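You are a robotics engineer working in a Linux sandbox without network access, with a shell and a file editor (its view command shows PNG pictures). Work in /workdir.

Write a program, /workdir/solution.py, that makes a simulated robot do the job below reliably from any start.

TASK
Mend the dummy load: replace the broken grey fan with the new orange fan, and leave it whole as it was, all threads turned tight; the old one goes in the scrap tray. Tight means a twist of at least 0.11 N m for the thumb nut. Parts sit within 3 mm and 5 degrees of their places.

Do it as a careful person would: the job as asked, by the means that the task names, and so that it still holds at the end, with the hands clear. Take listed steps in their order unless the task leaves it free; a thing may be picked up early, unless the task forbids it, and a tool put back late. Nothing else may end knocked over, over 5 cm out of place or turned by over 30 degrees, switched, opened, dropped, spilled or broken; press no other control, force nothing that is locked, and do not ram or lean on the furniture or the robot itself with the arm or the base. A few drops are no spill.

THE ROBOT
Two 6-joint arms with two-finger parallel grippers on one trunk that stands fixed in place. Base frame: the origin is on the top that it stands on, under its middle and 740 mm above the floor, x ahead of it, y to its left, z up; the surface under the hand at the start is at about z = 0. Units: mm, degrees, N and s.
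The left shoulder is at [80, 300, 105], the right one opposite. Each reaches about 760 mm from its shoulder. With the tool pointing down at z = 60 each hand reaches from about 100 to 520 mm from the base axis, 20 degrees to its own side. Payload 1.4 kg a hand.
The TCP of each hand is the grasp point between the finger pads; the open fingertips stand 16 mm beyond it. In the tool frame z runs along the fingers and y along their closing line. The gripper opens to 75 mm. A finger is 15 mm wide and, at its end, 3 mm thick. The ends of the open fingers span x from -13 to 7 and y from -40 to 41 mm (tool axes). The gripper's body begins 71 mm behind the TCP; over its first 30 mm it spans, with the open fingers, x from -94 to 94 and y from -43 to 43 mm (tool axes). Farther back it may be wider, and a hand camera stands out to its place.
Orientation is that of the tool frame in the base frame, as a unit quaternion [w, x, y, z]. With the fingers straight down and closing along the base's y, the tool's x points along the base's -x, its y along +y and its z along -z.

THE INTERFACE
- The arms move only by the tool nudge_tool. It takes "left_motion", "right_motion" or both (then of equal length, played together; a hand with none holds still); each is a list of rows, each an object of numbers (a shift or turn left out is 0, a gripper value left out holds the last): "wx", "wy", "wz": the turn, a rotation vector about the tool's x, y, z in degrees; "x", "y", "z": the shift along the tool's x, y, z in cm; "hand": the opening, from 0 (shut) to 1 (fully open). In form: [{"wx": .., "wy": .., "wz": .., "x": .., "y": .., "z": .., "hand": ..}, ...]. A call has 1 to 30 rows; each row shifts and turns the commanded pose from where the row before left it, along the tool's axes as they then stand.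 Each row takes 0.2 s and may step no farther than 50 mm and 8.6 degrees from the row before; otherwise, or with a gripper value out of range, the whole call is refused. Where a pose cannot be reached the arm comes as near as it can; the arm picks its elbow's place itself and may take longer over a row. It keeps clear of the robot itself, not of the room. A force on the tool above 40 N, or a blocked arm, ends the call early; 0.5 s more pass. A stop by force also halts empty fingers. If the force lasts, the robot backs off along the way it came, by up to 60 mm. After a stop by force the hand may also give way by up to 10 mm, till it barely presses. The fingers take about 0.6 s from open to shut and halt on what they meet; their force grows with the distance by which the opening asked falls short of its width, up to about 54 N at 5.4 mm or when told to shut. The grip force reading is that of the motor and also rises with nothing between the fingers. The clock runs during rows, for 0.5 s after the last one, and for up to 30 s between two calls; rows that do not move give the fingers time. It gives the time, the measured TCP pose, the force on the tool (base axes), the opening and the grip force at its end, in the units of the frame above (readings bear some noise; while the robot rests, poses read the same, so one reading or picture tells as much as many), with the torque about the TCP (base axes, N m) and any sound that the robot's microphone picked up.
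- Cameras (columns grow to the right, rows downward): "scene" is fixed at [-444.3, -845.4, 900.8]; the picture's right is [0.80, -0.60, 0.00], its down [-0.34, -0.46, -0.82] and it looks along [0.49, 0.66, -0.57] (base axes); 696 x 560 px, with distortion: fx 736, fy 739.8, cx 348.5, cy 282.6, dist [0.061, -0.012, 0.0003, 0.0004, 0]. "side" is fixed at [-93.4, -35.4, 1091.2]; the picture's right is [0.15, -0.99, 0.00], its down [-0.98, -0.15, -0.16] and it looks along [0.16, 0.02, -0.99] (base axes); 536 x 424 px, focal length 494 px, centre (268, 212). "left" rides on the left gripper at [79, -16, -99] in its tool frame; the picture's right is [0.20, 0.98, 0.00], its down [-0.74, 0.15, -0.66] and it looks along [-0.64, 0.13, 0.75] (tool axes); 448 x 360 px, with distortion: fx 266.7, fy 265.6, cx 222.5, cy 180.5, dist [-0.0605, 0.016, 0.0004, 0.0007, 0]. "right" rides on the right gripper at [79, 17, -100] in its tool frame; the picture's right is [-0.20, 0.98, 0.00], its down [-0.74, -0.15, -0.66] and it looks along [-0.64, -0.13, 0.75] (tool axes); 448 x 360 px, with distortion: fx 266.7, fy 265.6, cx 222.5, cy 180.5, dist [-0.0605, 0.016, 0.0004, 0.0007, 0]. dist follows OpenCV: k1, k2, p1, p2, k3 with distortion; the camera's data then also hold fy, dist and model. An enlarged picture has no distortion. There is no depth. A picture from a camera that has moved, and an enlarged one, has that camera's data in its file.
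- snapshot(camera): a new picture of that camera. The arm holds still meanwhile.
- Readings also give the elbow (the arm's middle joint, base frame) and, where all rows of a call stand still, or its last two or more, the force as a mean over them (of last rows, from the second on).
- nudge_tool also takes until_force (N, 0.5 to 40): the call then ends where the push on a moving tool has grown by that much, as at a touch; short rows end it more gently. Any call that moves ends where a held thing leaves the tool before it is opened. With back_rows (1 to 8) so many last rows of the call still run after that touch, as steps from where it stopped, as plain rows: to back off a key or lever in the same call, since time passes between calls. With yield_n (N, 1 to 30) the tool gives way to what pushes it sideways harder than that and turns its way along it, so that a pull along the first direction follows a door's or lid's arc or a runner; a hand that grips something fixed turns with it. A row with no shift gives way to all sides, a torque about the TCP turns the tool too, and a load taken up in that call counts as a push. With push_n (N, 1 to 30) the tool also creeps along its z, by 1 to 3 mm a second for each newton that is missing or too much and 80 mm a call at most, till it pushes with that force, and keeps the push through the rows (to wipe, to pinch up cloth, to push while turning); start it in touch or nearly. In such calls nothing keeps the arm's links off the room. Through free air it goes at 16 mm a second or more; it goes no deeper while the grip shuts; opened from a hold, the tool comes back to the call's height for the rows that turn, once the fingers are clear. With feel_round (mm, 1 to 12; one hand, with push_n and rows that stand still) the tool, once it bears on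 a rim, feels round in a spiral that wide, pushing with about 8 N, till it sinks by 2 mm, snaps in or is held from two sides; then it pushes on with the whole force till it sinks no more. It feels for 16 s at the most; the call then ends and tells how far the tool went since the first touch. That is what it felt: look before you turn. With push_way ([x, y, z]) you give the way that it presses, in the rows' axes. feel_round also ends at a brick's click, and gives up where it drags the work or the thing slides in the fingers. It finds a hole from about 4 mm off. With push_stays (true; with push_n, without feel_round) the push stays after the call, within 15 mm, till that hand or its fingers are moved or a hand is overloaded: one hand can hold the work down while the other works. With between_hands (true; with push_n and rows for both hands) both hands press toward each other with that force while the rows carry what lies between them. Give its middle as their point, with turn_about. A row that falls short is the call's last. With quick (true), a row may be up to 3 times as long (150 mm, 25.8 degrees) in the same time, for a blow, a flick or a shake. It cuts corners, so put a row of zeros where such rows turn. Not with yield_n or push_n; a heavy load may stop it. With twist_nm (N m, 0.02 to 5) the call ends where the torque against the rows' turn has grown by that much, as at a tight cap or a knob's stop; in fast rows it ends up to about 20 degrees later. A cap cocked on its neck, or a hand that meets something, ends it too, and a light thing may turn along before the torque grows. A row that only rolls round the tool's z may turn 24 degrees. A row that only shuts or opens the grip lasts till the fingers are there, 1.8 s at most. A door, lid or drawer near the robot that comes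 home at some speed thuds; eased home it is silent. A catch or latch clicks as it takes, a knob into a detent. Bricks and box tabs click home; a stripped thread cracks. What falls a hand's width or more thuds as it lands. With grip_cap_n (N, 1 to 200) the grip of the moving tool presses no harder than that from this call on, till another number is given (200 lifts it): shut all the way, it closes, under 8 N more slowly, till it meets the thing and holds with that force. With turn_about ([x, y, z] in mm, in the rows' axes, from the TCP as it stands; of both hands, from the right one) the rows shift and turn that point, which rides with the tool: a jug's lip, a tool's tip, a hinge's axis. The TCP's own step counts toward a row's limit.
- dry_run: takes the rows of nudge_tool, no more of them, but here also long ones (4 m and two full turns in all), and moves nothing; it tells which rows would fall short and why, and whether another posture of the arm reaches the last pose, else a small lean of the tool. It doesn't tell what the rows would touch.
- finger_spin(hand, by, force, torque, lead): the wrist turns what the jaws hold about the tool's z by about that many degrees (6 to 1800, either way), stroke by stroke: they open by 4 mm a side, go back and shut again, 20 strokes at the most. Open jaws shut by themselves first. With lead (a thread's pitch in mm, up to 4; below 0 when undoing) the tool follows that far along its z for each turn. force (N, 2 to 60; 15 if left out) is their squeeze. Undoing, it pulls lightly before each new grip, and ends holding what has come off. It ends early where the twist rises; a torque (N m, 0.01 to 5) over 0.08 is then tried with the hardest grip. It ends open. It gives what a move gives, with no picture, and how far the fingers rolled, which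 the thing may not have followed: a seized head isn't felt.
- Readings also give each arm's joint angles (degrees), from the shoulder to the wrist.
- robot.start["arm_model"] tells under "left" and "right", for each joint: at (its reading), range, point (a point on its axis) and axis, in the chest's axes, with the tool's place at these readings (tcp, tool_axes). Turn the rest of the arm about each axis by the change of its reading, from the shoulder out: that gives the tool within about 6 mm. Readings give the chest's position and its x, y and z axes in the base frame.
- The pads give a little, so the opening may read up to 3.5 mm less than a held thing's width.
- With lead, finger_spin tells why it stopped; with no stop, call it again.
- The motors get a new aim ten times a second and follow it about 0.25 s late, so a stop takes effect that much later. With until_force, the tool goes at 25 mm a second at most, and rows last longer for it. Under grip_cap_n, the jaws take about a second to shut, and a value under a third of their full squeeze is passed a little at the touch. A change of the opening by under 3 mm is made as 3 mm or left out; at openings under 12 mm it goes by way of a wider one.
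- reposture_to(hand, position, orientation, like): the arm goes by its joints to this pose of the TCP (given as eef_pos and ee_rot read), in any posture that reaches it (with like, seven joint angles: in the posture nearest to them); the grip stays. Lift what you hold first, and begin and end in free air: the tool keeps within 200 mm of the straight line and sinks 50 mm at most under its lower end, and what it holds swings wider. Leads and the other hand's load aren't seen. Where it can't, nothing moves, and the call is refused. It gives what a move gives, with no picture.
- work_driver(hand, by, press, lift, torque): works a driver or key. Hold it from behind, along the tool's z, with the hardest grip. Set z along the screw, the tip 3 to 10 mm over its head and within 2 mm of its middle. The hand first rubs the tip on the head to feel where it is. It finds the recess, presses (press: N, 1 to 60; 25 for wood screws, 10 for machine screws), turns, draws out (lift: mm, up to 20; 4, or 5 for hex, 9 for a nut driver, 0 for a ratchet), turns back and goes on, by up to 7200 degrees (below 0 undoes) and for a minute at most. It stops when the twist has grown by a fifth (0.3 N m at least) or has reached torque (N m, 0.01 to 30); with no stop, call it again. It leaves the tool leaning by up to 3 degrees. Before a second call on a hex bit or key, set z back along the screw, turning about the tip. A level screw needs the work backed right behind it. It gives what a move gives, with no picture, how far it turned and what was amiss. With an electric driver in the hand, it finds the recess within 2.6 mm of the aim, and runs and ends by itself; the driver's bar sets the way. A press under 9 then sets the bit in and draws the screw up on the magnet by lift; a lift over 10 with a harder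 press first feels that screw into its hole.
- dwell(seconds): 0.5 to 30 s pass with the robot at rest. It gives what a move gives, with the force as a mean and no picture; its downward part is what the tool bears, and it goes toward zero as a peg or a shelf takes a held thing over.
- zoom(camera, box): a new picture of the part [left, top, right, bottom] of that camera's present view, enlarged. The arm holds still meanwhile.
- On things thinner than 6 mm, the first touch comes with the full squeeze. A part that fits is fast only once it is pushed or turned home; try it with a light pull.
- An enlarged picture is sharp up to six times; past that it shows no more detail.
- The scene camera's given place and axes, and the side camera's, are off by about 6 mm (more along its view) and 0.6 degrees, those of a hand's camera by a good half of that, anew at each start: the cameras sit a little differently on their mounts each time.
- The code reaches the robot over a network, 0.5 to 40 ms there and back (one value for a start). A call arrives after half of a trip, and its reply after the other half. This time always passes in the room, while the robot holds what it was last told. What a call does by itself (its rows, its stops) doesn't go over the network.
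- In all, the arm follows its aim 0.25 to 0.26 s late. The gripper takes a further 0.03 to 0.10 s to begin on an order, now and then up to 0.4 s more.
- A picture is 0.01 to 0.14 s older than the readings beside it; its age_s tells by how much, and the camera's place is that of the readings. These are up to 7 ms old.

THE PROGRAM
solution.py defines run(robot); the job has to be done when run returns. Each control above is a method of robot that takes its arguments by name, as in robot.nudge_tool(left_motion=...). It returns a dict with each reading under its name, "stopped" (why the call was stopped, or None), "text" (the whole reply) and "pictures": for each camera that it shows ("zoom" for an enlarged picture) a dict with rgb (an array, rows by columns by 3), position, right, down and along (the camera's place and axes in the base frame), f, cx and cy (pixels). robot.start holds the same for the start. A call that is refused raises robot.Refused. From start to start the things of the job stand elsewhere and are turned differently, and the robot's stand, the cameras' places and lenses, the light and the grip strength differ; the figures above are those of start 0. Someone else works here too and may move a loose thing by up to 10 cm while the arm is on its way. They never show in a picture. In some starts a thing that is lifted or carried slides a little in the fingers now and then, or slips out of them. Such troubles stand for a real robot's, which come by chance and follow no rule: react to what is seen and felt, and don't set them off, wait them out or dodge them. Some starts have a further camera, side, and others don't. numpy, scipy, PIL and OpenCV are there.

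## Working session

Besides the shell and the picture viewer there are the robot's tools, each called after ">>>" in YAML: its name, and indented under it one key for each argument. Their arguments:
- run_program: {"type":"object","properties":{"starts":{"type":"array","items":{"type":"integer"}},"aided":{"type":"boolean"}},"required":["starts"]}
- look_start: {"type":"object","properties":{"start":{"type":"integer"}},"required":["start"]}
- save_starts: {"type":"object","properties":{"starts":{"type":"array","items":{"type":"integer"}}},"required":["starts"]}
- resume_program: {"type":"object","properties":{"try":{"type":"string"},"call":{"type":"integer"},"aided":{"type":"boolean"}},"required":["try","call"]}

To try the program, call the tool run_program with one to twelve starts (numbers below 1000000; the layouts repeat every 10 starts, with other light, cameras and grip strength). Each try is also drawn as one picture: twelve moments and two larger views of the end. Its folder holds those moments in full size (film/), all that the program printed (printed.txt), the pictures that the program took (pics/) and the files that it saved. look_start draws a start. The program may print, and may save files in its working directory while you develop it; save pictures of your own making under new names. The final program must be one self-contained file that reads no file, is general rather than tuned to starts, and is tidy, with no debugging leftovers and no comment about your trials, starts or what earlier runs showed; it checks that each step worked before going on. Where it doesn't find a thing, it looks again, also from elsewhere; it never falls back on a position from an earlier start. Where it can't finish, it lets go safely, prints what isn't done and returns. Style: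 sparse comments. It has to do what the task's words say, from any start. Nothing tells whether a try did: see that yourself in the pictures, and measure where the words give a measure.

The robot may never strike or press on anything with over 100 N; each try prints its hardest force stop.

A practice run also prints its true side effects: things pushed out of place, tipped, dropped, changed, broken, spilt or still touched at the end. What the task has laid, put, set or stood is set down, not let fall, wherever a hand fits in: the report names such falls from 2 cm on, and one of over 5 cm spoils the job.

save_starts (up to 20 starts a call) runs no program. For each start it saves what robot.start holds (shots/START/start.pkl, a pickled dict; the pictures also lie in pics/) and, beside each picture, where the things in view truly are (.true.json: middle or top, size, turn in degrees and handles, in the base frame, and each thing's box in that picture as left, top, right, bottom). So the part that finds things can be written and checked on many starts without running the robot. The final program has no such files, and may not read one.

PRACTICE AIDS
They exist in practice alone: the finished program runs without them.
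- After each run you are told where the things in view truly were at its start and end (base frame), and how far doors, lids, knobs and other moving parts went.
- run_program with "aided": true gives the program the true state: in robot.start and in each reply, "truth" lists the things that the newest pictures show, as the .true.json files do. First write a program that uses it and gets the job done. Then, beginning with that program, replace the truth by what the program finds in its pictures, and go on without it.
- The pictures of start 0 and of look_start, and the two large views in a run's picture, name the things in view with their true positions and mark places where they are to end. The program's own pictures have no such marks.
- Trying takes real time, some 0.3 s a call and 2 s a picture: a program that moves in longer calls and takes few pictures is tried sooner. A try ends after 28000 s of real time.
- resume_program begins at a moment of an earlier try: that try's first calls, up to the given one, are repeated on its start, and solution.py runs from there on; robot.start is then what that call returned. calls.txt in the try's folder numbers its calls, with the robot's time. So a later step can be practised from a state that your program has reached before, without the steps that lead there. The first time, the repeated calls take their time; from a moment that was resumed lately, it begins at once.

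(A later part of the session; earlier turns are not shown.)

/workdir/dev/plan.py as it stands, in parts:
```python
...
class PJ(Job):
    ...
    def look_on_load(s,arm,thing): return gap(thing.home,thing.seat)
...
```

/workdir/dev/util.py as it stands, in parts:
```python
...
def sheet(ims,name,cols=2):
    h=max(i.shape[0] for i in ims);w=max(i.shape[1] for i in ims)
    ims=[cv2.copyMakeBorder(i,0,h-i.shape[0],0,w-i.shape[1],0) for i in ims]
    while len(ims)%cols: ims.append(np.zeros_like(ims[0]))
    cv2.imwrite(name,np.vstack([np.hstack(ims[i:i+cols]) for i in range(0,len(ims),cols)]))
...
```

>>> run_program:
  starts: [1,23,25,28]
  aided: true

```text
start 1: the program ran to its end; ended at 148 s after 167 calls; force stops 0; side effects: none; picture: runs/016_start1/film.png
truly, at the start (base frame, mm): dummy load middle [171.0, 69.0, 41.0], turned -62.0 degrees; new orange fan middle [101.0, -149.0, 13.0], turned -140.0 degrees; white fan guard middle [171.0, 69.0, 81.0], turned -62.0 degrees; thumb nut middle [137.0, 79.0, 88.0], turned -62.0 degrees; thumb nut middle [205.0, 58.0, 88.0], turned -62.0 degrees; broken grey fan middle [168.0, 67.0, 61.0], turned -62.0 degrees; scrap tray top [236.0, 324.0, 4.0], turned -78.0 degrees; scrap tray middle [236.0, 324.0, 14.0], turned -78.0 degrees; fan leaflet middle [449.0, 195.0, 133.0], turned -94.0 degrees
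truly, at the end (base frame, mm): dummy load middle [171.0, 69.0, 41.0], turned -62.0 degrees; new orange fan middle [101.0, -149.0, 13.0], turned -140.0 degrees; white fan guard middle [171.0, 69.0, 81.0], turned -62.0 degrees; thumb nut middle [137.0, 79.0, 88.0], turned -62.0 degrees; thumb nut middle [205.0, 58.0, 88.0], turned -62.0 degrees; broken grey fan middle [168.0, 67.0, 61.0], turned -62.0 degrees; scrap tray top [236.0, 324.0, 4.0], turned -78.0 degrees; fan leaflet middle [449.0, 195.0, 133.0], turned -94.0 degrees; scrap tray middle [236.0, 324.0, 14.0], turned -78.0 degrees
,79,88]y-62t0 thu[205,58,88]y-62t0 gre[168,67,61]y-62t0 scr[236,324,14]y-78t0
   weak fit fits/0122_024_look_on_load share=0.60 n=58
   weak fit fits/0132_028_look_on_load share=0.43 n=59
#132 TROUBLE Lost('the thumb nut is not where it was') Traceback (most recent call last):
  File "solution.py", line 1706, in take_off
    self.unscrew(nut)
    ~~~~~~~~~~~~^^^^^
  File "solution.py", line 1644, in unscrew
    e = self.look_on_load(arm, nut)
  File "solution.py", line 1318, in look_on_load
    raise Lost(thing)
<run_path>.Lost: the thumb nut is not where it was
 dum[171,69,41]y-62t0 ora[101,-149,13]y-140t0 fan[171,69,81]y-62t0 thu[137,79,88]y-62t0 thu[205,58,88]y-62t0 gre[168,67,61]y-62t0 scr[236,324,14]y-78t0
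   weak fit fits/0136_030_look_on_load share=0.59 n=57
   weak fit fits/0146_034_look_on_load share=0.46 n=63
#146 TROUBLE Lost('the thumb nut is not where it was') Traceback (most recent call last):
  File "solution.py", line 1706, in take_off
    self.unscrew(nut)
    ~~~~~~~~~~~~^^^^^
  File "solution.py", line 1644, in unscrew
    e = self.look_on_load(arm, nut)
  File "solution.py", line 1318, in look_on_load
    raise Lost(thing)
<run_path>.Lost: the thumb nut is not where it was
 dum[171,69,41]y-62t0 ora[101,-149,13]y-140t0 fan[171,69,81]y-62t0 thu[137,79,88]y-62t0 thu[205,58,88]y-62t0 gre[168,67,61]y-62t0 scr[236,324,14]y-78t0
   weak fit fits/0166_040_look_on_load share=0.46 n=61
#166 TROUBLE Lost('the thumb nut is not where it was') Traceback (most recent call last):
  File "solution.py", line 1706, in take_off
    self.unscrew(nut)
    ~~~~~~~~~~~~^^^^^
  File "solution.py", line 1644, in unscrew
    e = self.look_on_load(arm, nut)
  File "solution.py", line 1318, in look_on_load
    raise Lost(thing)
<run_path>.Lost: the thumb nut is not where it was
 dum[171,69,41]y-62t0 ora[101,-149,13]y-140t0 fan[171,69,81]y-62t0 thu[137,79,88]y-62t0 thu[205,58,88]y-62t0 gre[168,67,61]y-62t0 scr[236,324,14]y-78t0
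Traceback (most recent call last):
  File "solution.py", line 1755, in insist
    return step(thing)
  File "solution.py", line 1706, in take_off
    self.unscrew(nut)
    ~~~~~~~~~~~~^^^^^
  File "solution.py", line 1644, in unscrew
    e = self.look_on_load(arm, nut)
  File "solution.py", line 1318, in look_on_load
    raise Lost(thing)
<run_path>.Lost: the thumb nut is not where it was
#167 dum[171,69,41]y-62t0 ora[101,-149,13]y-140t0 fan[171,69,81]y-62t0 thu[137,79,88]y-62t0 thu[205,58,88]y-62t0 gre[168,67,61]y-62t0 scr[236,324,14]y-78t0

start 23: the program ran to its end; ended at 309 s after 250 calls; force stops 0; side effects: fan guard is still touched; guard nut is still touched; picture: runs/016_start23/film.png
truly, at the start (base frame, mm): dummy load middle [342.0, 303.0, 41.0], turned -79.0 degrees; new orange fan middle [135.0, 28.0, 13.0], turned 62.0 degrees; white fan guard middle [342.0, 303.0, 81.0], turned -79.0 degrees; thumb nut middle [313.0, 322.0, 88.0], turned -79.0 degrees; thumb nut middle [372.0, 283.0, 88.0], turned -79.0 degrees; broken grey fan middle [339.0, 302.0, 61.0], turned -79.0 degrees; scrap tray top [436.0, 555.0, 4.0], turned -111.0 degrees; fan leaflet middle [534.0, 117.0, 133.0], turned -124.0 degrees; scrap tray middle [436.0, 555.0, 14.0], turned -111.0 degrees
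truly, at the end (base frame, mm): dummy load middle [374.0, 210.0, 41.0], turned -92.0 degrees; new orange fan middle [135.0, 25.0, 13.0], turned 64.0 degrees; white fan guard middle [374.0, 210.0, 81.0], turned -92.0 degrees; thumb nut middle [350.0, 236.0, 88.0], turned -91.0 degrees; thumb nut middle [398.0, 184.0, 92.0], turned -167.0 degrees; broken grey fan middle [370.0, 210.0, 61.0], turned -92.0 degrees; scrap tray top [442.0, 565.0, 4.0], turned -112.0 degrees; fan leaflet middle [548.0, 109.0, 133.0], turned -123.0 degrees; scrap tray middle [442.0, 565.0, 14.0], turned -112.0 degrees
  #243 nudge_tool {} w=21.0 {'stops so far': 2}
   weak fit fits/0244_030_in_hand share=0.19 n=54
   weak fit fits/0245_031_in_hand share=0.33 n=52
#245 TROUBLE Trouble('the thumb nut cannot be made out in the fingers') Traceback (most recent call last):
  File "solution.py", line 1533, in park
    self.set_down(self.bring(thing, lambda: goals), goals)
    ~~~~~~~~~~~~~^^^^^^^^^^^^^^^^^^^^^^^^^^^^^^^^^^^^^^^^^
  File "solution.py", line 1494, in set_down
    self.look_in_hand(arm)
    ~~~~~~~~~~~~~~~~~^^^^^
  File "solution.py", line 1306, in look_in_hand
    raise Trouble(f"the {arm.held.name} cannot be made out in the fingers")
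<run_path>.Trouble: the thumb nut cannot be made out in the fingers
 dum[374,210,41]y-92t0 ora[135,25,13]y64t0 fan[374,210,81]y-92t0 thu[350,236,88]y-91t0 thu[398,184,92]y-167t0 gre[370,210,61]y-92t0 scr[442,565,14]y-112t0
   #246 nudge_tool {} w=20.8 {'stops so far': 2}
   #247 nudge_tool {} w=20.8 {'stops so far': 2}
   weak fit fits/0248_032_in_hand share=0.19 n=53
   weak fit fits/0249_033_in_hand share=0.36 n=50
#249 TROUBLE Trouble('the thumb nut cannot be made out in the fingers') Traceback (most recent call last):
  File "solution.py", line 1533, in park
    self.set_down(self.bring(thing, lambda: goals), goals)
    ~~~~~~~~~~~~~^^^^^^^^^^^^^^^^^^^^^^^^^^^^^^^^^^^^^^^^^
  File "solution.py", line 1494, in set_down
    self.look_in_hand(arm)
    ~~~~~~~~~~~~~~~~~^^^^^
  File "solution.py", line 1306, in look_in_hand
    raise Trouble(f"the {arm.held.name} cannot be made out in the fingers")
<run_path>.Trouble: the thumb nut cannot be made out in the fingers
 dum[374,210,41]y-92t0 ora[135,25,13]y64t0 fan[374,210,81]y-92t0 thu[350,236,88]y-91t0 thu[398,184,92]y-167t0 gre[370,210,61]y-92t0 scr[442,565,14]y-112t0
Traceback (most recent call last):
  File "solution.py", line 1708, in take_off
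    self.park(nut)
    ~~~~~~~~~^^^^^
  File "solution.py", line 1533, in park
    self.set_down(self.bring(thing, lambda: goals), goals)
    ~~~~~~~~~~~~~^^^^^^^^^^^^^^^^^^^^^^^^^^^^^^^^^^^^^^^^^
  File "solution.py", line 1494, in set_down
    self.look_in_hand(arm)
    ~~~~~~~~~~~~~~~~~^^^^^
  File "solution.py", line 1306, in look_in_hand
    raise Trouble(f"the {arm.held.name} cannot be made out in the fingers")
<run_path>.Trouble: the thumb nut cannot be made out in the fingers
#250 dum[374,210,41]y-92t0 ora[135,25,13]y64t0 fan[374,210,81]y-92t0 thu[350,236,88]y-91t0 thu[398,184,92]y-167t0 gre[370,210,61]y-92t0 scr[442,565,14]y-112t0

start 25: the program ran to its end; ended at 267 s after 188 calls; force stops 1, the hardest at 41 N; side effects: fan guard is still touched; guard nut is still touched; picture: runs/016_start25/film.png
truly, at the start (base frame, mm): dummy load middle [338.0, 317.0, 41.0], turned -99.0 degrees; new orange fan middle [212.0, 89.0, 13.0], turned 34.0 degrees; white fan guard middle [338.0, 317.0, 81.0], turned -99.0 degrees; thumb nut middle [318.0, 345.0, 88.0], turned -99.0 degrees; thumb nut middle [359.0, 288.0, 88.0], turned -99.0 degrees; broken grey fan middle [335.0, 317.0, 61.0], turned -99.0 degrees; scrap tray top [491.0, 497.0, 4.0], turned -128.0 degrees; scrap tray middle [491.0, 497.0, 14.0], turned -128.0 degrees; fan leaflet middle [463.0, 39.0, 133.0], turned -153.0 degrees
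truly, at the end (base frame, mm): dummy load middle [278.0, 281.0, 60.0], turned -76.0 degrees; new orange fan middle [145.0, 62.0, 13.0], turned 5.0 degrees; white fan guard middle [268.0, 282.0, 98.0], turned -77.0 degrees; thumb nut middle [237.0, 300.0, 97.0], turned -76.0 degrees; thumb nut middle [295.0, 264.0, 117.0], turned 18.0 degrees; broken grey fan middle [270.0, 280.0, 78.0], turned -77.0 degrees; scrap tray top [491.0, 497.0, 4.0], turned -128.0 degrees; fan leaflet middle [463.0, 39.0, 133.0], turned -153.0 degrees; scrap tray middle [491.0, 497.0, 14.0], turned -128.0 degrees
off
    self.park(nut)
    ~~~~~~~~~^^^^^
  File "solution.py", line 1532, in park
    goals = self.parking(thing, self.holder(thing) or self.main)
  File "solution.py", line 1420, in parking
    raise Trouble(f"there is no room to put the {thing.name} down")
<run_path>.Trouble: there is no room to put the thumb nut down
 dum[270,288,52]y-85t10 ora[145,62,13]y5t0 fan[263,288,91]y-85t10 thu[235,311,94]y-85t10 thu[288,266,107]y18t10 gre[263,287,71]y-85t10 scr[491,497,14]y-128t0
   #186 nudge_tool {} w=18.8 {'stops so far': '2, the hardest at 41 N'}
#186 TROUBLE Trouble('there is no room to put the thumb nut down') Traceback (most recent call last):
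  File "solution.py", line 1708, in take_off
    self.park(nut)
    ~~~~~~~~~^^^^^
  File "solution.py", line 1532, in park
    goals = self.parking(thing, self.holder(thing) or self.main)
  File "solution.py", line 1420, in parking
    raise Trouble(f"there is no room to put the {thing.name} down")
<run_path>.Trouble: there is no room to put the thumb nut down
 dum[276,282,60]y-77t15 ora[145,62,13]y5t0 fan[266,283,98]y-78t15 thu[235,302,97]y-77t15 thu[292,265,117]y18t15 gre[268,281,78]y-78t15 scr[491,497,14]y-128t0
   #187 nudge_tool {} w=18.8 {'stops so far': '2, the hardest at 41 N'}
#187 TROUBLE Trouble('there is no room to put the thumb nut down') Traceback (most recent call last):
  File "solution.py", line 1708, in take_off
    self.park(nut)
    ~~~~~~~~~^^^^^
  File "solution.py", line 1532, in park
    goals = self.parking(thing, self.holder(thing) or self.main)
  File "solution.py", line 1420, in parking
    raise Trouble(f"there is no room to put the {thing.name} down")
<run_path>.Trouble: there is no room to put the thumb nut down
 dum[278,281,60]y-76t14 ora[145,62,13]y5t0 fan[268,282,98]y-77t14 thu[237,300,97]y-76t14 thu[295,264,117]y18t14 gre[270,280,78]y-77t14 scr[491,497,14]y-128t0
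Traceback (most recent call last):
  File "solution.py", line 1755, in insist
    return step(thing)
  File "solution.py", line 1708, in take_off
    self.park(nut)
    ~~~~~~~~~^^^^^
  File "solution.py", line 1532, in park
    goals = self.parking(thing, self.holder(thing) or self.main)
  File "solution.py", line 1420, in parking
    raise Trouble(f"there is no room to put the {thing.name} down")
<run_path>.Trouble: there is no room to put the thumb nut down
#188 dum[278,281,60]y-76t14 ora[145,62,13]y5t0 fan[268,282,98]y-77t15 thu[237,300,97]y-76t14 thu[295,264,117]y18t14 gre[270,280,78]y-77t14 scr[491,497,14]y-128t0

start 28: the program ran to its end; ended at 793 s after 873 calls; force stops 0; side effects: none; picture: runs/016_start28/film.png
truly, at the start (base frame, mm): dummy load middle [184.0, -133.0, 41.0], turned -45.0 degrees; new orange fan middle [261.0, 52.0, 13.0], turned 66.0 degrees; white fan guard middle [184.0, -133.0, 81.0], turned -45.0 degrees; thumb nut middle [149.0, -133.0, 88.0], turned -45.0 degrees; thumb nut middle [219.0, -133.0, 88.0], turned -45.0 degrees; broken grey fan middle [182.0, -136.0, 61.0], turned -45.0 degrees; scrap tray top [172.0, 184.0, 4.0], turned -89.0 degrees; scrap tray middle [172.0, 184.0, 14.0], turned -89.0 degrees; fan leaflet middle [452.0, -41.0, 133.0], turned -98.0 degrees
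truly, at the end (base frame, mm): dummy load middle [241.0, -208.0, 41.0], turned 1.0 degrees; new orange fan middle [129.0, 128.0, 13.0], turned 56.0 degrees; white fan guard middle [241.0, -208.0, 81.0], turned 1.0 degrees; thumb nut middle [216.0, -234.0, 88.0], turned 1.0 degrees; thumb nut middle [265.0, -183.0, 92.0], turned 33.0 degrees; broken grey fan middle [241.0, -212.0, 61.0], turned 1.0 degrees; scrap tray top [161.0, 235.0, 4.0], turned -99.0 degrees; scrap tray middle [161.0, 235.0, 14.0], turned -99.0 degrees; fan leaflet middle [367.0, 142.0, 133.0], turned -141.0 degrees
0. -280.    0.] 0.28127884737519065 69 [ 195.05 -279.74   -0.22] 1.1673505654392116
#816 identify thumb nut right [ 285. -200.    0.] 0.19207441321183782 60 [ 280.07 -199.21    0.17] -0.44412406146061567
#819 identify thumb nut right [ 265. -290.    0.] 0.2573554330741937 76 [ 245.4  -269.28   -0.56] 6.188351752743616
#823 identify thumb nut left [220. 115.   0.] 0.23116760673465592 65 [221.57 119.37   0.35] 0.4861844940325108
#843 identify thumb nut right [310. -75.   0.] 0.3158685258667702 85 [305.28 -78.84  -1.61] -6.749897175286805
#844 identify thumb nut side [405. -80.   0.] 0.39057751538992314 87 [403.18 -78.38   0.69] -3.5346049316163457
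#845 identify thumb nut side [ 345. -140.    0.] 0.3685242960897682 87 [ 342.31 -141.28    0.63] -4.58815562079784
#857 identify thumb nut left [540. 220.  -0.] 0.24908756795233528 35 [550.32 215.92  -0.09] 0.6301890648404366
#858 identify thumb nut left [215.  40.  -0.] 0.20613361816688572 72 [213.75  73.71   0.57] 0.5521628208575045
#859 identify thumb nut left [230. 115.   0.] 0.2789155330306764 70 [227.9   86.15   0.51] 2.5381753808511416
#863 identify thumb nut right [ 320. -160.    0.] 0.2700683830108982 71 [ 303.31 -169.55   -0.63] -8.590746343127654
#864 identify thumb nut right [ 240. -250.    0.] 0.22558091327746563 64 [ 238.19 -237.44    0.02] 4.2371782524058865
#865 TROUBLE Trouble('the thumb nut cannot be found') Traceback (most recent call last):
  File "solution.py", line 1753, in insist
    self.recover(lost)
    ~~~~~~~~~~~~^^^^^^
  File "solution.py", line 1744, in recover
    self.seek(thing)
    ~~~~~~~~~^^^^^^^
  File "solution.py", line 1230, in seek
    raise Trouble(f"the {thing.name} cannot be found")
<run_path>.Trouble: the thumb nut cannot be found
 dum[241,-208,41]y1t0 ora[129,128,13]y56t0 fan[241,-208,81]y1t0 thu[216,-234,88]y1t0 thu[265,-183,92]y33t0 gre[241,-212,61]y1t0 scr[161,235,14]y-99t0
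Traceback (most recent call last):
  File "solution.py", line 1835, in run
    try: j.insist(f,thing)
         ~~~~~~~~^^^^^^^^^
  File "solution.py", line 1753, in insist
    self.recover(lost)
    ~~~~~~~~~~~~^^^^^^
  File "solution.py", line 1744, in recover
    self.seek(thing)
    ~~~~~~~~~^^^^^^^
  File "solution.py", line 1230, in seek
    raise Trouble(f"the {thing.name} cannot be found")
<run_path>.Trouble: the thumb nut cannot be found
#873 dum[241,-208,41]y1t0 ora[129,128,13]y56t0 fan[241,-208,81]y1t0 thu[216,-234,88]y1t0 thu[265,-183,92]y33t0 gre[241,-212,61]y1t0 scr[161,235,14]y-99t0
```

```bash
cd /workdir; for n in 23 25 28; do echo ==== $n; grep -v "^  File\|^    [a-zA-Z~^]\|^<run" runs/016_start$n/printed.txt | cut -c1-210 | head -36; done
```

```text
==== 23
#1 identify load scene [340. 300.   0.] 0.7869396276734718 676 [345.14 299.61  -2.46] -78.65512817249287
#2 identify tray side [435. 555.   0.] 0.9123810920835227 212 [434.72 557.93  -3.57] 68.45758924962199
#3 identify orange fan side [125.  35.   0.] 0.7435793968569588 317 [129.78  33.56  -4.31] 61.781102522101236
#3 survey [('load', array([345., 300.]), -79), ('orange fan', array([130.,  34.]), 62), ('tray', array([435., 558.]), 68), ('leaflet', array([530., 110.]), 54), ('mast', array([0., 0.]), 0)] left dum[342,303,41
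#9 alike 0.8561061965286475 0.7955362125722663
#29 nut 0 [-0.06  0.06  0.37 -0.06 -0.07 -0.01] [-0.05  3.17  0.38 -0.25  0.3   0.46]
#52 nut 3 [-0.24  0.3   1.97 -0.05  0.33  0.03] [ 0.47  0.05  0.65 -0.26  0.02  0.3 ]
#68 nut 6 [-0.44  0.24  3.38 -0.07  0.37  0.05] [-0.18 -2.23  0.35 -0.43  0.1   0.37]
#88 nut 7 [-0.33  0.35  3.73 -0.08  0.34  0.05] [-0.2  -0.9   1.01 -0.38  0.23  0.19]
#108 nut 8 [-0.41  0.23  4.21 -0.07  0.32  0.08] [ 0.7  -0.97  1.79 -0.2   0.05  0.12]
#125 pull 7 0.37972524115757267 1.7187153460866398 [-2.7, 0.9, -11.4]
#128 pull 14 0.8086013597093142 1.956104725533251 [-3.7, 0.1, -12.5]
#131 pull 21 1.5825785482789883 6.223399913039216 [-4.6, 1.3, -13.5]
   weak fit fits/0134_023_measure share=0.20 n=483
#134 TROUBLE Lost('the load is not where it was') Traceback (most recent call last):
                 ~~~~~~~~~^^^^^^^^^^^^^^^^^^^^^
 dum[344,302,50]y-78t6 ora[135,28,13]y62t0 fan[340,303,89]y-78t6 thu[310,322,93]y-78t6 thu[369,284,104]y-106t6 gre[339,301,69]y-78t6 scr[436,555,14]y-111t0
#139 identify load scene [360. 300.   0.] 0.28690216160058296 595 [347.67 298.44   1.62] -79.32530755468147
#142 identify load left [345. 280.   0.] 0.2876956973342745 453 [327.83 298.17  -2.33] -168.17582746435053
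#153 identify load scene [370. 320.   0.] 0.3007587311843052 613 [339.72 318.56   1.68] -48.135819859644606
#154 identify load left [360. 315.   0.] 0.2639168763332363 498 [345.08 315.68  -6.71] 120.6521295843186
#155 identify load side [345. 325.   0.] 0.23385695169955445 633 [335.26 333.13   1.72] -55.71600151975458
#158 identify load left [360. 315.   0.] 0.2030211524942389 500 [342.46 312.79  -4.54] 119.2570856749532
#165 identify load left [360. 315.   0.] 0.2511297641352977 496 [346.29 315.46  -6.39] 120.98188950771217
#176 identify load scene [355. 205.   0.] 0.20530392082228258 613 [358.44 168.44  -1.51] -47.973287991528316
#177 identify load side [340. 180.   0.] 0.2553257697176103 659 [357.49 219.85   1.51] 46.8845355778013
#180 identify load left [365. 180.  -0.] 0.27153896923216825 515 [342.22 184.73  -1.78] 138.48908671948578
#183 identify load left [370. 155.   0.] 0.2918290310883872 497 [354.72 150.35  -3.94] 127.63823050355865
   #185 nudge_tool {} w=75.0 {'stopped': 'stopped in row 8 (right hand): the arm was blocked; the commanded pose is now the measured one', 'stops so far': 1, 'stopped in row 8 (right hand)': 'the arm was blocke
   #186 nudge_tool {} w=21.0 {'stops so far': 1}
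#188 identify load left [395. 130.   0.] 0.1558725015367117 208 [416.89 142.25  -0.04] -167.5288014636245
   #189 nudge_tool {} w=21.0 {'stops so far': 1}
   #190 nudge_tool {} w=21.0 {'stops so far': 1}
   #192 dwell {'seconds': 0.5} w=75.0 {'stops so far': 1}
   #194 dwell {'seconds': 0.5} w=75.0 {'stops so far': 1}
   #196 dwell {'seconds': 0.5} w=75.0 {'stops so far': 1}
==== 25
#1 identify load scene [320. 310.   0.] 0.8121057678547993 619 [325.78 318.24  -4.34] -99.65403088596803
#2 identify tray side [505. 500.   0.] 0.8814754478452284 226 [500.1  498.64   2.19] 51.72199656706832
#3 identify orange fan scene [195.  90.   0.] 0.8451994571341643 314 [196.84  94.56  -3.37] 33.485220752288164
#3 survey [('load', array([326., 318.]), -100), ('orange fan', array([197.,  95.]), 33), ('tray', array([500., 499.]), 52), ('leaflet', array([460.,  40.]), 27), ('mast', array([0., 0.]), 0)] left dum[338,317,4
#9 alike 0.8942691075841804 0.8565764825329949
#21 nut 0 [-0.23  0.09  0.52  0.03 -0.05  0.17] [ 0.78  0.87 -0.86 -0.1   0.18  0.48]
#35 nut 3 [-0.58 -0.05  2.05 -0.28  0.34 -0.01] [-0.37 -1.64  0.54 -0.22 -0.03  0.18]
#49 nut 6 [-0.43  0.01  3.36 -0.21  0.26  0.04] [-0.51 -1.2  -2.2  -0.22  0.32  0.13]
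#55 nut 7 [-0.5  -0.05  3.88 -0.2   0.25  0.03] [ 0.2  -0.27 -1.57 -0.16 -0.02  0.01]
#78 pull 7 0.07912910505125126 0.44608157609900445 [-2.0, 1.8, -9.4]
#81 pull 14 0.46819040877049645 2.330151196540072 [-3.2, 0.4, -12.4]
   weak fit fits/0095_019_measure share=0.26 n=433
#95 TROUBLE Lost('the load is not where it was') Traceback (most recent call last):
                 ~~~~~~~~~^^^^^^^^^^^^^^^^^^^^^
 dum[338,315,47]y-100t4 ora[212,89,13]y34t0 fan[336,317,86]y-100t4 thu[315,346,91]y-100t4 thu[356,288,100]y-21t4 gre[333,316,66]y-100t4 scr[491,497,14]y-128t0
#104 identify load scene [335. 310.   0.] 0.31261585701266476 546 [334.81 322.63  -0.2 ] -94.78298951358948
#105 identify load side [360. 300.   0.] 0.3361413481131289 653 [349.44 310.92  -0.39] 81.97969542015412
#108 identify load left [355. 280.   0.] 0.2484741427450659 494 [351.55 305.87  -0.22] -102.09312901135209
#113 identify load scene [335. 320.   0.] 0.21127794218394824 562 [319.85 334.74  -0.1 ] -78.71994559948388
#114 identify load left [355. 280.   0.] 0.22557027745054734 451 [335.98 317.95   2.33] 92.8291045385383
#117 identify load left [360. 310.   0.] 0.21688790142546258 442 [317.39 317.46  -0.89] 139.80946049124273
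#124 identify load left [330. 185.   0.] 0.23978164519221792 482 [310.85 186.07  -0.61] 105.99069383517448
#129 identify load scene [315. 215.   0.] 0.3079938909849737 600 [279.94 219.51  -1.04] -66.58447635291752
#132 identify load left [330. 185.   0.] 0.24489251665267753 437 [306.46 204.83  -2.39] -165.97841174321718
#133 identify load side [310. 215.   0.] 0.27795147956144356 661 [289.22 196.82   0.01] 99.94007793666951
#136 identify load left [285. 120.   0.] 0.27417046872923784 408 [281.23 119.88  -6.87] 103.78869366448657
#139 identify load left [255.  75.   0.] 0.1923084201818055 454 [238.34  98.6    0.21] -179.04233848447703
#155 identify load scene [270. 415.   0.] 0.2005228319849955 551 [227.55 404.01   0.22] 178.97348619936008
#156 identify load side [245. 375.   0.] 0.23830831289827317 668 [233.67 389.95  -0.43] -17.776822387367634
   #168 nudge_tool {} w=75.0 {'stopped': 'stopped in row 20 (right hand): the arm was blocked (forearm on something outside); the commanded pose is now the measured one', 'stops so far': 1, 'stopped in row 20 (
   #169 nudge_tool {} w=19.2 {'stops so far': 1}
#171 identify load left [305. 375.   0.] 0.3439299822189115 422 [289.42 397.74  -2.34] 159.7433802733248
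   #172 reposture_to {} w=75.0 {'stops so far': 1}
   #173 nudge_tool {} w=75.0 {'stops so far': 1}
#173 TROUBLE Trouble('the load cannot be found') Traceback (most recent call last):
 dum[278,401,53]y-20t8 ora[145,62,13]y5t0 fan[272,403,92]y-21t8 thu[239,389,96]y-20t8 thu[303,419,106]y-17t8 gre[274,399,72]y-20t8 scr[491,497,14]y-128t0
==== 28
#1 identify load scene [ 195. -125.    0.] 0.8466474791513563 678 [ 187.28 -133.24    9.21] -45.072641131629446
#2 identify tray scene [190. 190.   0.] 0.7879628799030266 226 [177.42 187.88   6.34] 91.4495260240535
#3 identify orange fan scene [270.  55.   0.] 0.8583201045056444 300 [260.2   53.73  10.55] 65.90219432239266
#3 survey [('load', array([ 187., -133.]), -45), ('orange fan', array([260.,  54.]), 66), ('tray', array([177., 188.]), 91), ('leaflet', array([460., -45.]), 82), ('mast', array([0., 0.]), 0)] right dum[184,-13
#16 alike 0.9258839407464955 0.8567783618348594
#43 nut 0 [-0.23  0.13  0.44  0.   -0.13 -0.06] [-2.74  2.05 -0.19 -0.17 -0.19 -0.14]
#71 nut 3 [-0.17  0.25  2.12  0.03  0.03  0.09] [ 0.89 -0.15 -1.2   0.11 -0.13  0.33]
#99 nut 6 [-0.14  0.2   3.08  0.02  0.04 -0.02] [ 0.06  2.01  0.73  0.27 -0.24  0.08]
#119 nut 7 [-0.01  0.36  3.91 -0.02 -0.02  0.03] [-0.15  1.34 -0.43  0.26 -0.19  0.08]
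#132 pull 7 -0.21937873053546753 0.8175405376515243 [-2.7, -0.3, -12.5]
#137 pull 14 0.4876788777372951 4.680535056893788 [-3.8, -2.7, -14.0]
   weak fit fits/0140_019_measure share=0.28 n=377
#140 TROUBLE Lost('the load is not where it was') Traceback (most recent call last):
                 ~~~~~~~~~^^^^^^^^^^^^^^^^^^^^^
 dum[187,-134,47]y-45t4 ora[261,52,13]y66t0 fan[184,-134,87]y-45t4 thu[148,-134,92]y-45t4 thu[218,-134,100]y123t4 gre[183,-136,67]y-45t4 scr[172,184,14]y-89t0
#145 identify load scene [ 220. -110.    0.] 0.20445379406417483 623 [ 203.45 -117.68    2.49] -30.48959492680596
#146 identify load side [ 220. -135.    0.] 0.19086606703087874 596 [ 214.83 -119.56    3.16] -35.88405844657044
#149 identify load right [ 220. -145.   -0.] 0.2600379609575773 434 [ 203.23 -133.52    1.67] 133.94332941684246
#158 identify load side [ 210. -145.    0.] 0.18746674682930645 582 [ 214.1  -104.27    1.92] -129.42927000797255
#159 identify load scene [ 235. -125.    0.] 0.22373641283321727 600 [ 213.63 -134.31    0.7 ] 147.2861822998605
#167 identify load right [ 235. -145.    0.] 0.26522589001633556 454 [ 213.2  -157.32   -1.69] 140.77224998314566
#170 identify load right [ 170. -185.    0.] 0.1844185189165797 400 [ 131.1  -160.52   -2.21] 135.7745118029635
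#173 identify load right [ 170. -185.    0.] 0.18221843008977784 398 [ 151.39 -156.41   -2.12] 136.44621735392658
#185 identify load scene [ 240. -100.    0.] 0.227869049825617 616 [220.01 -87.86   7.77] -46.774674501933106
#193 identify load right [ 235. -165.    0.] 0.2061515629500335 374 [ 225.91 -141.97   -1.64] 130.78113948081068
#194 identify load side [ 210. -135.    0.] 0.1867716363959857 594 [239.68 -70.     2.16] -28.449029950970868
#211 identify load right [ 290. -155.    0.] 0.27072508071797646 322 [ 281.44 -155.77   -5.45] 48.657330897857115
#239 identify load side [ 290. -365.    0.] 0.2952056124383698 547 [ 270.83 -344.93   -1.37] -165.162113720871
#240 identify load scene [ 285. -355.    0.] 0.2784455023721094 503 [ 276.99 -370.92   -0.42] 97.46712906166039
#255 identify load right [ 310. -360.    0.] 0.24602448197865048 382 [ 277.99 -345.09   -1.35] 129.45954125227948
#256 TROUBLE Trouble('the load cannot be found') Traceback (most recent call last):
 dum[142,-23,53]y44t10 ora[129,127,13]y55t0 fan[147,-27,92]y44t10 thu[147,-63,95]y44t10 thu[149,6,108]y-120t10 gre[147,-27,72]y44t10 scr[161,235,14]y-99t0
#260 identify load scene [130. -15.   0.] 0.28672401318261953 599 [145.19 -13.18  11.53] -135.79799738615083
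#261 identify load side [135. -15.   0.] 0.2631914208113735 570 [163.37 -28.45   5.55] 31.073065062154924
#273 identify load scene [155. -25.   0.] 0.28328634303828953 595 [163.13 -24.8    2.37] -151.29247431885335
#274 identify load side [165. -35.   0.] 0.23049641806440918 561 [170.23 -43.52   6.94] 22.27740460898702
```

```bash
cd /workdir; sed -n 20,50p runs/016_start23/moves.txt | cut -c1-200; sed -n 66,90p runs/016_start23/calls.txt | tr '\n' ';'; grep "look_on_load" runs/016_start1/moves.txt | cut -c1-170 | grep fit| head; cat > dev/t.py <<'E'
fs=sorted(glob.glob('runs/016_start1/fits/*look_on_load.jpg'))[:4]+sorted(glob.glob('runs/016_start23/fits/*look_on_load.jpg'))[:2]
sheet([cv2.resize(cv2.imread(f),None,fx=.7,fy=.7,interpolation=cv2.INTER_AREA) for f in fs],'v/a.png',3)
E
dev/mk dev/t.py
```

```text
#25 t=27.3 dwell right rows=0 {'seconds': 0.5} p=[301.7, -243.0, 180.5] q=[9.8, -21.5, 0.0, 111.5, 60.7, 87.6, 10.1] F=[-0.8, 0.0, 0.0] M=[0.02, -0.01, 0.02] w=75.0 g=0.0 {}
#27 t=28.4 dwell right rows=0 {'seconds': 0.5} p=[301.7, -243.0, 180.5] q=[9.8, -21.5, 0.0, 111.5, 60.7, 87.6, 10.1] F=[-0.6, 0.5, 0.3] M=[0.0, -0.02, 0.01] w=75.0 g=0.1 {}
#29 t=29.4 dwell right rows=0 {'seconds': 0.5} p=[301.7, -243.0, 180.5] q=[9.8, -21.5, 0.0, 111.5, 60.7, 87.6, 10.1] F=[0.1, 0.7, 0.3] M=[0.01, -0.01, -0.01] w=75.0 g=0.1 {}
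    fit fits/0029_004_look_on_load share=0.66 n=61 d=[ 0.06  0.09  0.37 -0.08  0.04 -0.01] sd=[0.15 0.31 0.44 0.66 0.59 1.49] cpu=0.1
  nut 0 [-0.06  0.06  0.37 -0.06 -0.07 -0.01] [-0.05  3.17  0.38 -0.25  0.3   0.46]
#30 t=30.4 nudge_tool left rows=1 {'grip_cap_n': 45} p=[371.0, 281.2, 111.8] q=[12.0, 0.8, 0.0, 107.4, 67.8, 91.8, -112.1] F=[1.1, -1.3, 0.5] M=[0.02, 0.09, 0.02] w=19.0 g=49.9 {}
#31 t=33.3 nudge_tool left rows=12 {'quick': True} p=[372.6, 287.5, 110.5] q=[-4.4, 1.4, 0.0, 106.6, 67.8, 91.6, 109.9] F=[0.2, 0.1, 0.6] M=[0.12, -0.23, -0.04] w=19.0 g=49.6 {}
#32 t=34.2 nudge_tool left rows=1 {} p=[373.7, 287.2, 110.0] q=[-4.4, 1.4, 0.0, 106.8, 67.6, 91.4, 112.2] F=[2.1, 0.5, 1.3] M=[0.04, 0.02, 0.0] w=35.0 g=0.1 {}
#33 t=37.1 nudge_tool left rows=12 {'quick': True} p=[371.6, 283.8, 112.9] q=[11.1, 1.1, 0.0, 106.9, 68.0, 91.1, -111.0] F=[2.4, -1.7, 0.7] M=[0.02, 0.05, 0.02] w=35.0 g=0.1 {}
#34 t=38.5 nudge_tool left rows=1 {'grip_cap_n': 25} p=[372.4, 283.5, 112.8] q=[11.1, 0.9, 0.0, 107.1, 67.9, 91.1, -113.1] F=[1.6, -1.4, 2.2] M=[0.07, 0.11, 0.04] w=19.2 g=21.2 {}
#35 t=41.4 nudge_tool left rows=12 {'quick': True} p=[373.4, 286.2, 111.0] q=[-4.3, 1.1, 0.0, 106.9, 67.2, 91.5, 109.9] F=[1.8, -0.6, 2.3] M=[0.1, -0.11, -0.05] w=19.2 g=21.7 {}
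#36 t=42.3 nudge_tool left rows=1 {} p=[373.3, 286.7, 110.4] q=[-4.3, 1.0, 0.0, 107.1, 67.4, 91.4, 112.2] F=[2.5, 0.7, 1.8] M=[-0.01, 0.04, -0.04] w=35.2 g=0.1 {}
#37 t=45.2 nudge_tool left rows=12 {'quick': True} p=[370.4, 285.1, 113.0] q=[11.2, 0.8, 0.0, 107.2, 68.0, 91.6, -110.9] F=[3.4, -0.7, 0.9] M=[-0.01, 0.04, 0.03] w=35.2 g=0.1 {}
#38 t=46.7 nudge_tool left rows=1 {'grip_cap_n': 25} p=[372.5, 284.3, 112.9] q=[11.2, 0.6, 0.0, 107.5, 67.5, 91.5, -113.0] F=[2.1, -1.7, 1.0] M=[0.06, 0.03, 0.04] w=19.5 g=24.1 {}
#39 t=49.6 nudge_tool left rows=12 {'quick': True} p=[373.3, 285.3, 111.0] q=[-4.4, 1.1, 0.0, 106.9, 67.3, 91.0, 110.1] F=[1.7, -0.1, 1.3] M=[0.08, -0.14, -0.03] w=19.2 g=24.2 {}
#40 t=50.5 nudge_tool left rows=1 {} p=[373.5, 285.7, 111.0] q=[-4.4, 1.1, 0.0, 107.0, 67.5, 90.9, 111.8] F=[1.9, 0.4, 1.2] M=[0.02, 0.01, 0.01] w=35.2 g=0.1 {}
#41 t=53.9 nudge_tool left rows=14 {'quick': True} p=[372.0, 283.2, 112.1] q=[11.4, 0.8, 0.0, 107.4, 67.7, 91.7, -112.4] F=[2.0, -0.9, 1.5] M=[0.0, 0.04, 0.02] w=35.2 g=0.0 {}
#43 t=54.9 dwell right rows=0 {'seconds': 0.5} p=[301.7, -243.0, 180.4] q=[9.8, -21.5, 0.0, 111.5, 60.7, 87.6, 10.1] F=[-0.4, -0.3, 0.1] M=[-0.03, 0.01, -0.01] w=75.0 g=0.1 {}
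#45 t=55.9 dwell right rows=0 {'seconds': 0.5} p=[301.7, -243.0, 180.4] q=[9.8, -21.5, 0.0, 111.5, 60.7, 87.6, 10.1] F=[0.1, -0.4, 0.4] M=[0.01, -0.02, -0.01] w=75.0 g=0.0 {}
#47 t=56.9 dwell right rows=0 {'seconds': 0.5} p=[301.7, -243.0, 180.4] q=[9.8, -21.5, 0.0, 111.5, 60.7, 87.6, 10.1] F=[-0.7, -0.7, 0.3] M=[0.04, 0.04, -0.04] w=75.0 g=0.1 {}
#49 t=58.0 dwell right rows=0 {'seconds': 0.5} p=[301.7, -243.0, 180.4] q=[9.8, -21.5, 0.0, 111.5, 60.7, 87.6, 10.1] F=[-0.6, -1.0, -1.2] M=[0.01, 0.02, 0.03] w=75.0 g=0.0 {}
    fit fits/0049_005_measure share=0.86 n=548 d=[ 0.4   0.73  0.22 -0.06 -0.08  0.23] sd=[0.04 0.03 0.09 0.05 0.05 0.05] cpu=0.0
#51 t=59.0 dwell right rows=0 {'seconds': 0.5} p=[301.7, -243.0, 180.4] q=[9.8, -21.5, 0.0, 111.5, 60.7, 87.6, 10.1] F=[-0.1, 0.0, -0.2] M=[0.01, 0.0, 0.02] w=75.0 g=0.1 {}
    fit fits/0052_006_look_on_load share=0.72 n=73 d=[0.29 0.19 0.19 0.32 0.11 0.03] sd=[0.14 0.29 0.41 0.53 0.48 1.49] cpu=0.1
  nut 3 [-0.24  0.3   1.97 -0.05  0.33  0.03] [ 0.47  0.05  0.65 -0.26  0.02  0.3 ]
#53 t=60.4 nudge_tool left rows=1 {'grip_cap_n': 25} p=[372.1, 283.8, 111.7] q=[11.3, 0.6, 0.0, 107.7, 67.3, 91.6, -112.6] F=[1.2, -1.0, 0.4] M=[0.07, 0.01, 0.04] w=19.5 g=23.8 {}
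#54 t=63.4 nudge_tool left rows=12 {'quick': True} p=[373.5, 285.6, 110.5] q=[-4.3, 1.1, 0.0, 107.1, 67.1, 91.2, 110.2] F=[1.3, -0.1, 1.7] M=[0.04, -0.14, -0.02] w=19.2 g=23.3 {}
#55 t=64.3 nudge_tool left rows=1 {} p=[374.0, 285.8, 110.2] q=[-4.2, 1.1, 0.0, 107.1, 67.3, 91.2, 112.3] F=[1.1, 0.7, -0.1] M=[0.08, -0.04, -0.02] w=35.2 g=0.1 {}
#56 t=67.2 nudge_tool left rows=12 {'quick': True} p=[371.3, 285.3, 112.3] q=[11.1, 1.0, 0.0, 107.2, 67.8, 91.5, -110.8] F=[2.4, -1.3, 1.2] M=[-0.01, 0.0, 0.01] w=35.2 g=0.0 {}
#57 t=68.5 nudge_tool left rows=1 {'grip_cap_n': 25} p=[373.0, 284.2, 112.2] q=[11.1, 1.0, 0.0, 107.2, 67.7, 91.6, -112.7] F=[2.6, -2.4, 1.6] M=[0.02, 0.09, -0.01] w=19.5 g=21.1 {}
#58 t=71.4 nudge_tool left rows=12 {'quick': True} p=[373.7, 285.0, 110.8] q=[-4.3, 1.3, 0.0, 106.8, 67.3, 91.0, 110.2] F=[1.9, 0.0, 1.5] M=[0.1, -0.1, -0.03] w=19.2 g=25.0 {}
66 85.0 s dwell;67 85.0 s zoom;68 85.0 s zoom;69 86.5 s nudge_tool;70 89.4 s nudge_tool;71 90.3 s nudge_tool;72 93.6 s nudge_tool;73 93.6 s zoom;74 94.6 s dwell;75 94.6 s zoom;76 95.6 s dwell;77 95.6 s zoom;78 96.7 s dwell;79 96.7 s zoom;80 97.7 s dwell;81 97.7 s zoom;82 98.8 s dwell;83 98.8 s zoom;84 99.8 s dwell;85 99.8 s zoom;86 100.8 s dwell;87 100.8 s zoom;88 101.8 s dwell;89 103.2 s nudge_tool;90 106.1 s nudge_tool;    fit fits/0018_004_look_on_load share=0.44 n=60 d=[-0.03  0.18  0.14  0.04  0.05 -0.02] sd=[0.37 0.12 0.52 0.6  0.67 1.5 ] cpu=0.1
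    fit fits/0036_006_look_on_load share=0.61 n=58 d=[-0.01  0.16  0.05  0.05  0.06  0.05] sd=[0.35 0.13 0.56 0.66 0.66 1.49] cpu=0.1
    fit fits/0060_010_look_on_load share=0.40 n=60 d=[-0.   -0.09  0.59  0.04  0.05 -0.  ] sd=[0.37 0.13 0.52 0.59 0.67 1.5 ] cpu=0.1
    fit fits/0066_012_look_on_load share=0.61 n=57 d=[0.01 0.11 0.22 0.01 0.06 0.03] sd=[0.35 0.13 0.56 0.67 0.66 1.49] cpu=0.1
    fit fits/0088_016_look_on_load share=0.44 n=62 d=[ 0.05 -0.23 -0.22 -0.03 -0.01  0.  ] sd=[0.36 0.12 0.51 0.56 0.65 1.5 ] cpu=0.1
    fit fits/0092_018_look_on_load share=0.59 n=59 d=[ 0.08 -0.26  0.12  0.    0.05  0.01] sd=[0.35 0.13 0.57 0.64 0.65 1.49] cpu=0.1
    fit fits/0114_022_look_on_load share=0.37 n=62 d=[-0.01  0.36  0.02 -0.12 -0.   -0.01] sd=[0.37 0.14 0.51 0.62 0.67 1.5 ] cpu=0.1
    fit fits/0122_024_look_on_load share=0.60 n=58 d=[-0.01  0.14  0.16  0.04  0.07 -0.01] sd=[0.35 0.13 0.57 0.66 0.66 1.49] cpu=0.1
    fit fits/0132_028_look_on_load share=0.43 n=59 d=[-0.05  0.05  0.02 -0.04  0.04  0.03] sd=[0.37 0.13 0.52 0.66 0.68 1.5 ] cpu=0.1
    fit fits/0136_030_look_on_load share=0.59 n=57 d=[ 0.1  -0.3   0.07  0.03  0.04  0.05] sd=[0.35 0.13 0.58 0.65 0.66 1.49] cpu=0.1
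```

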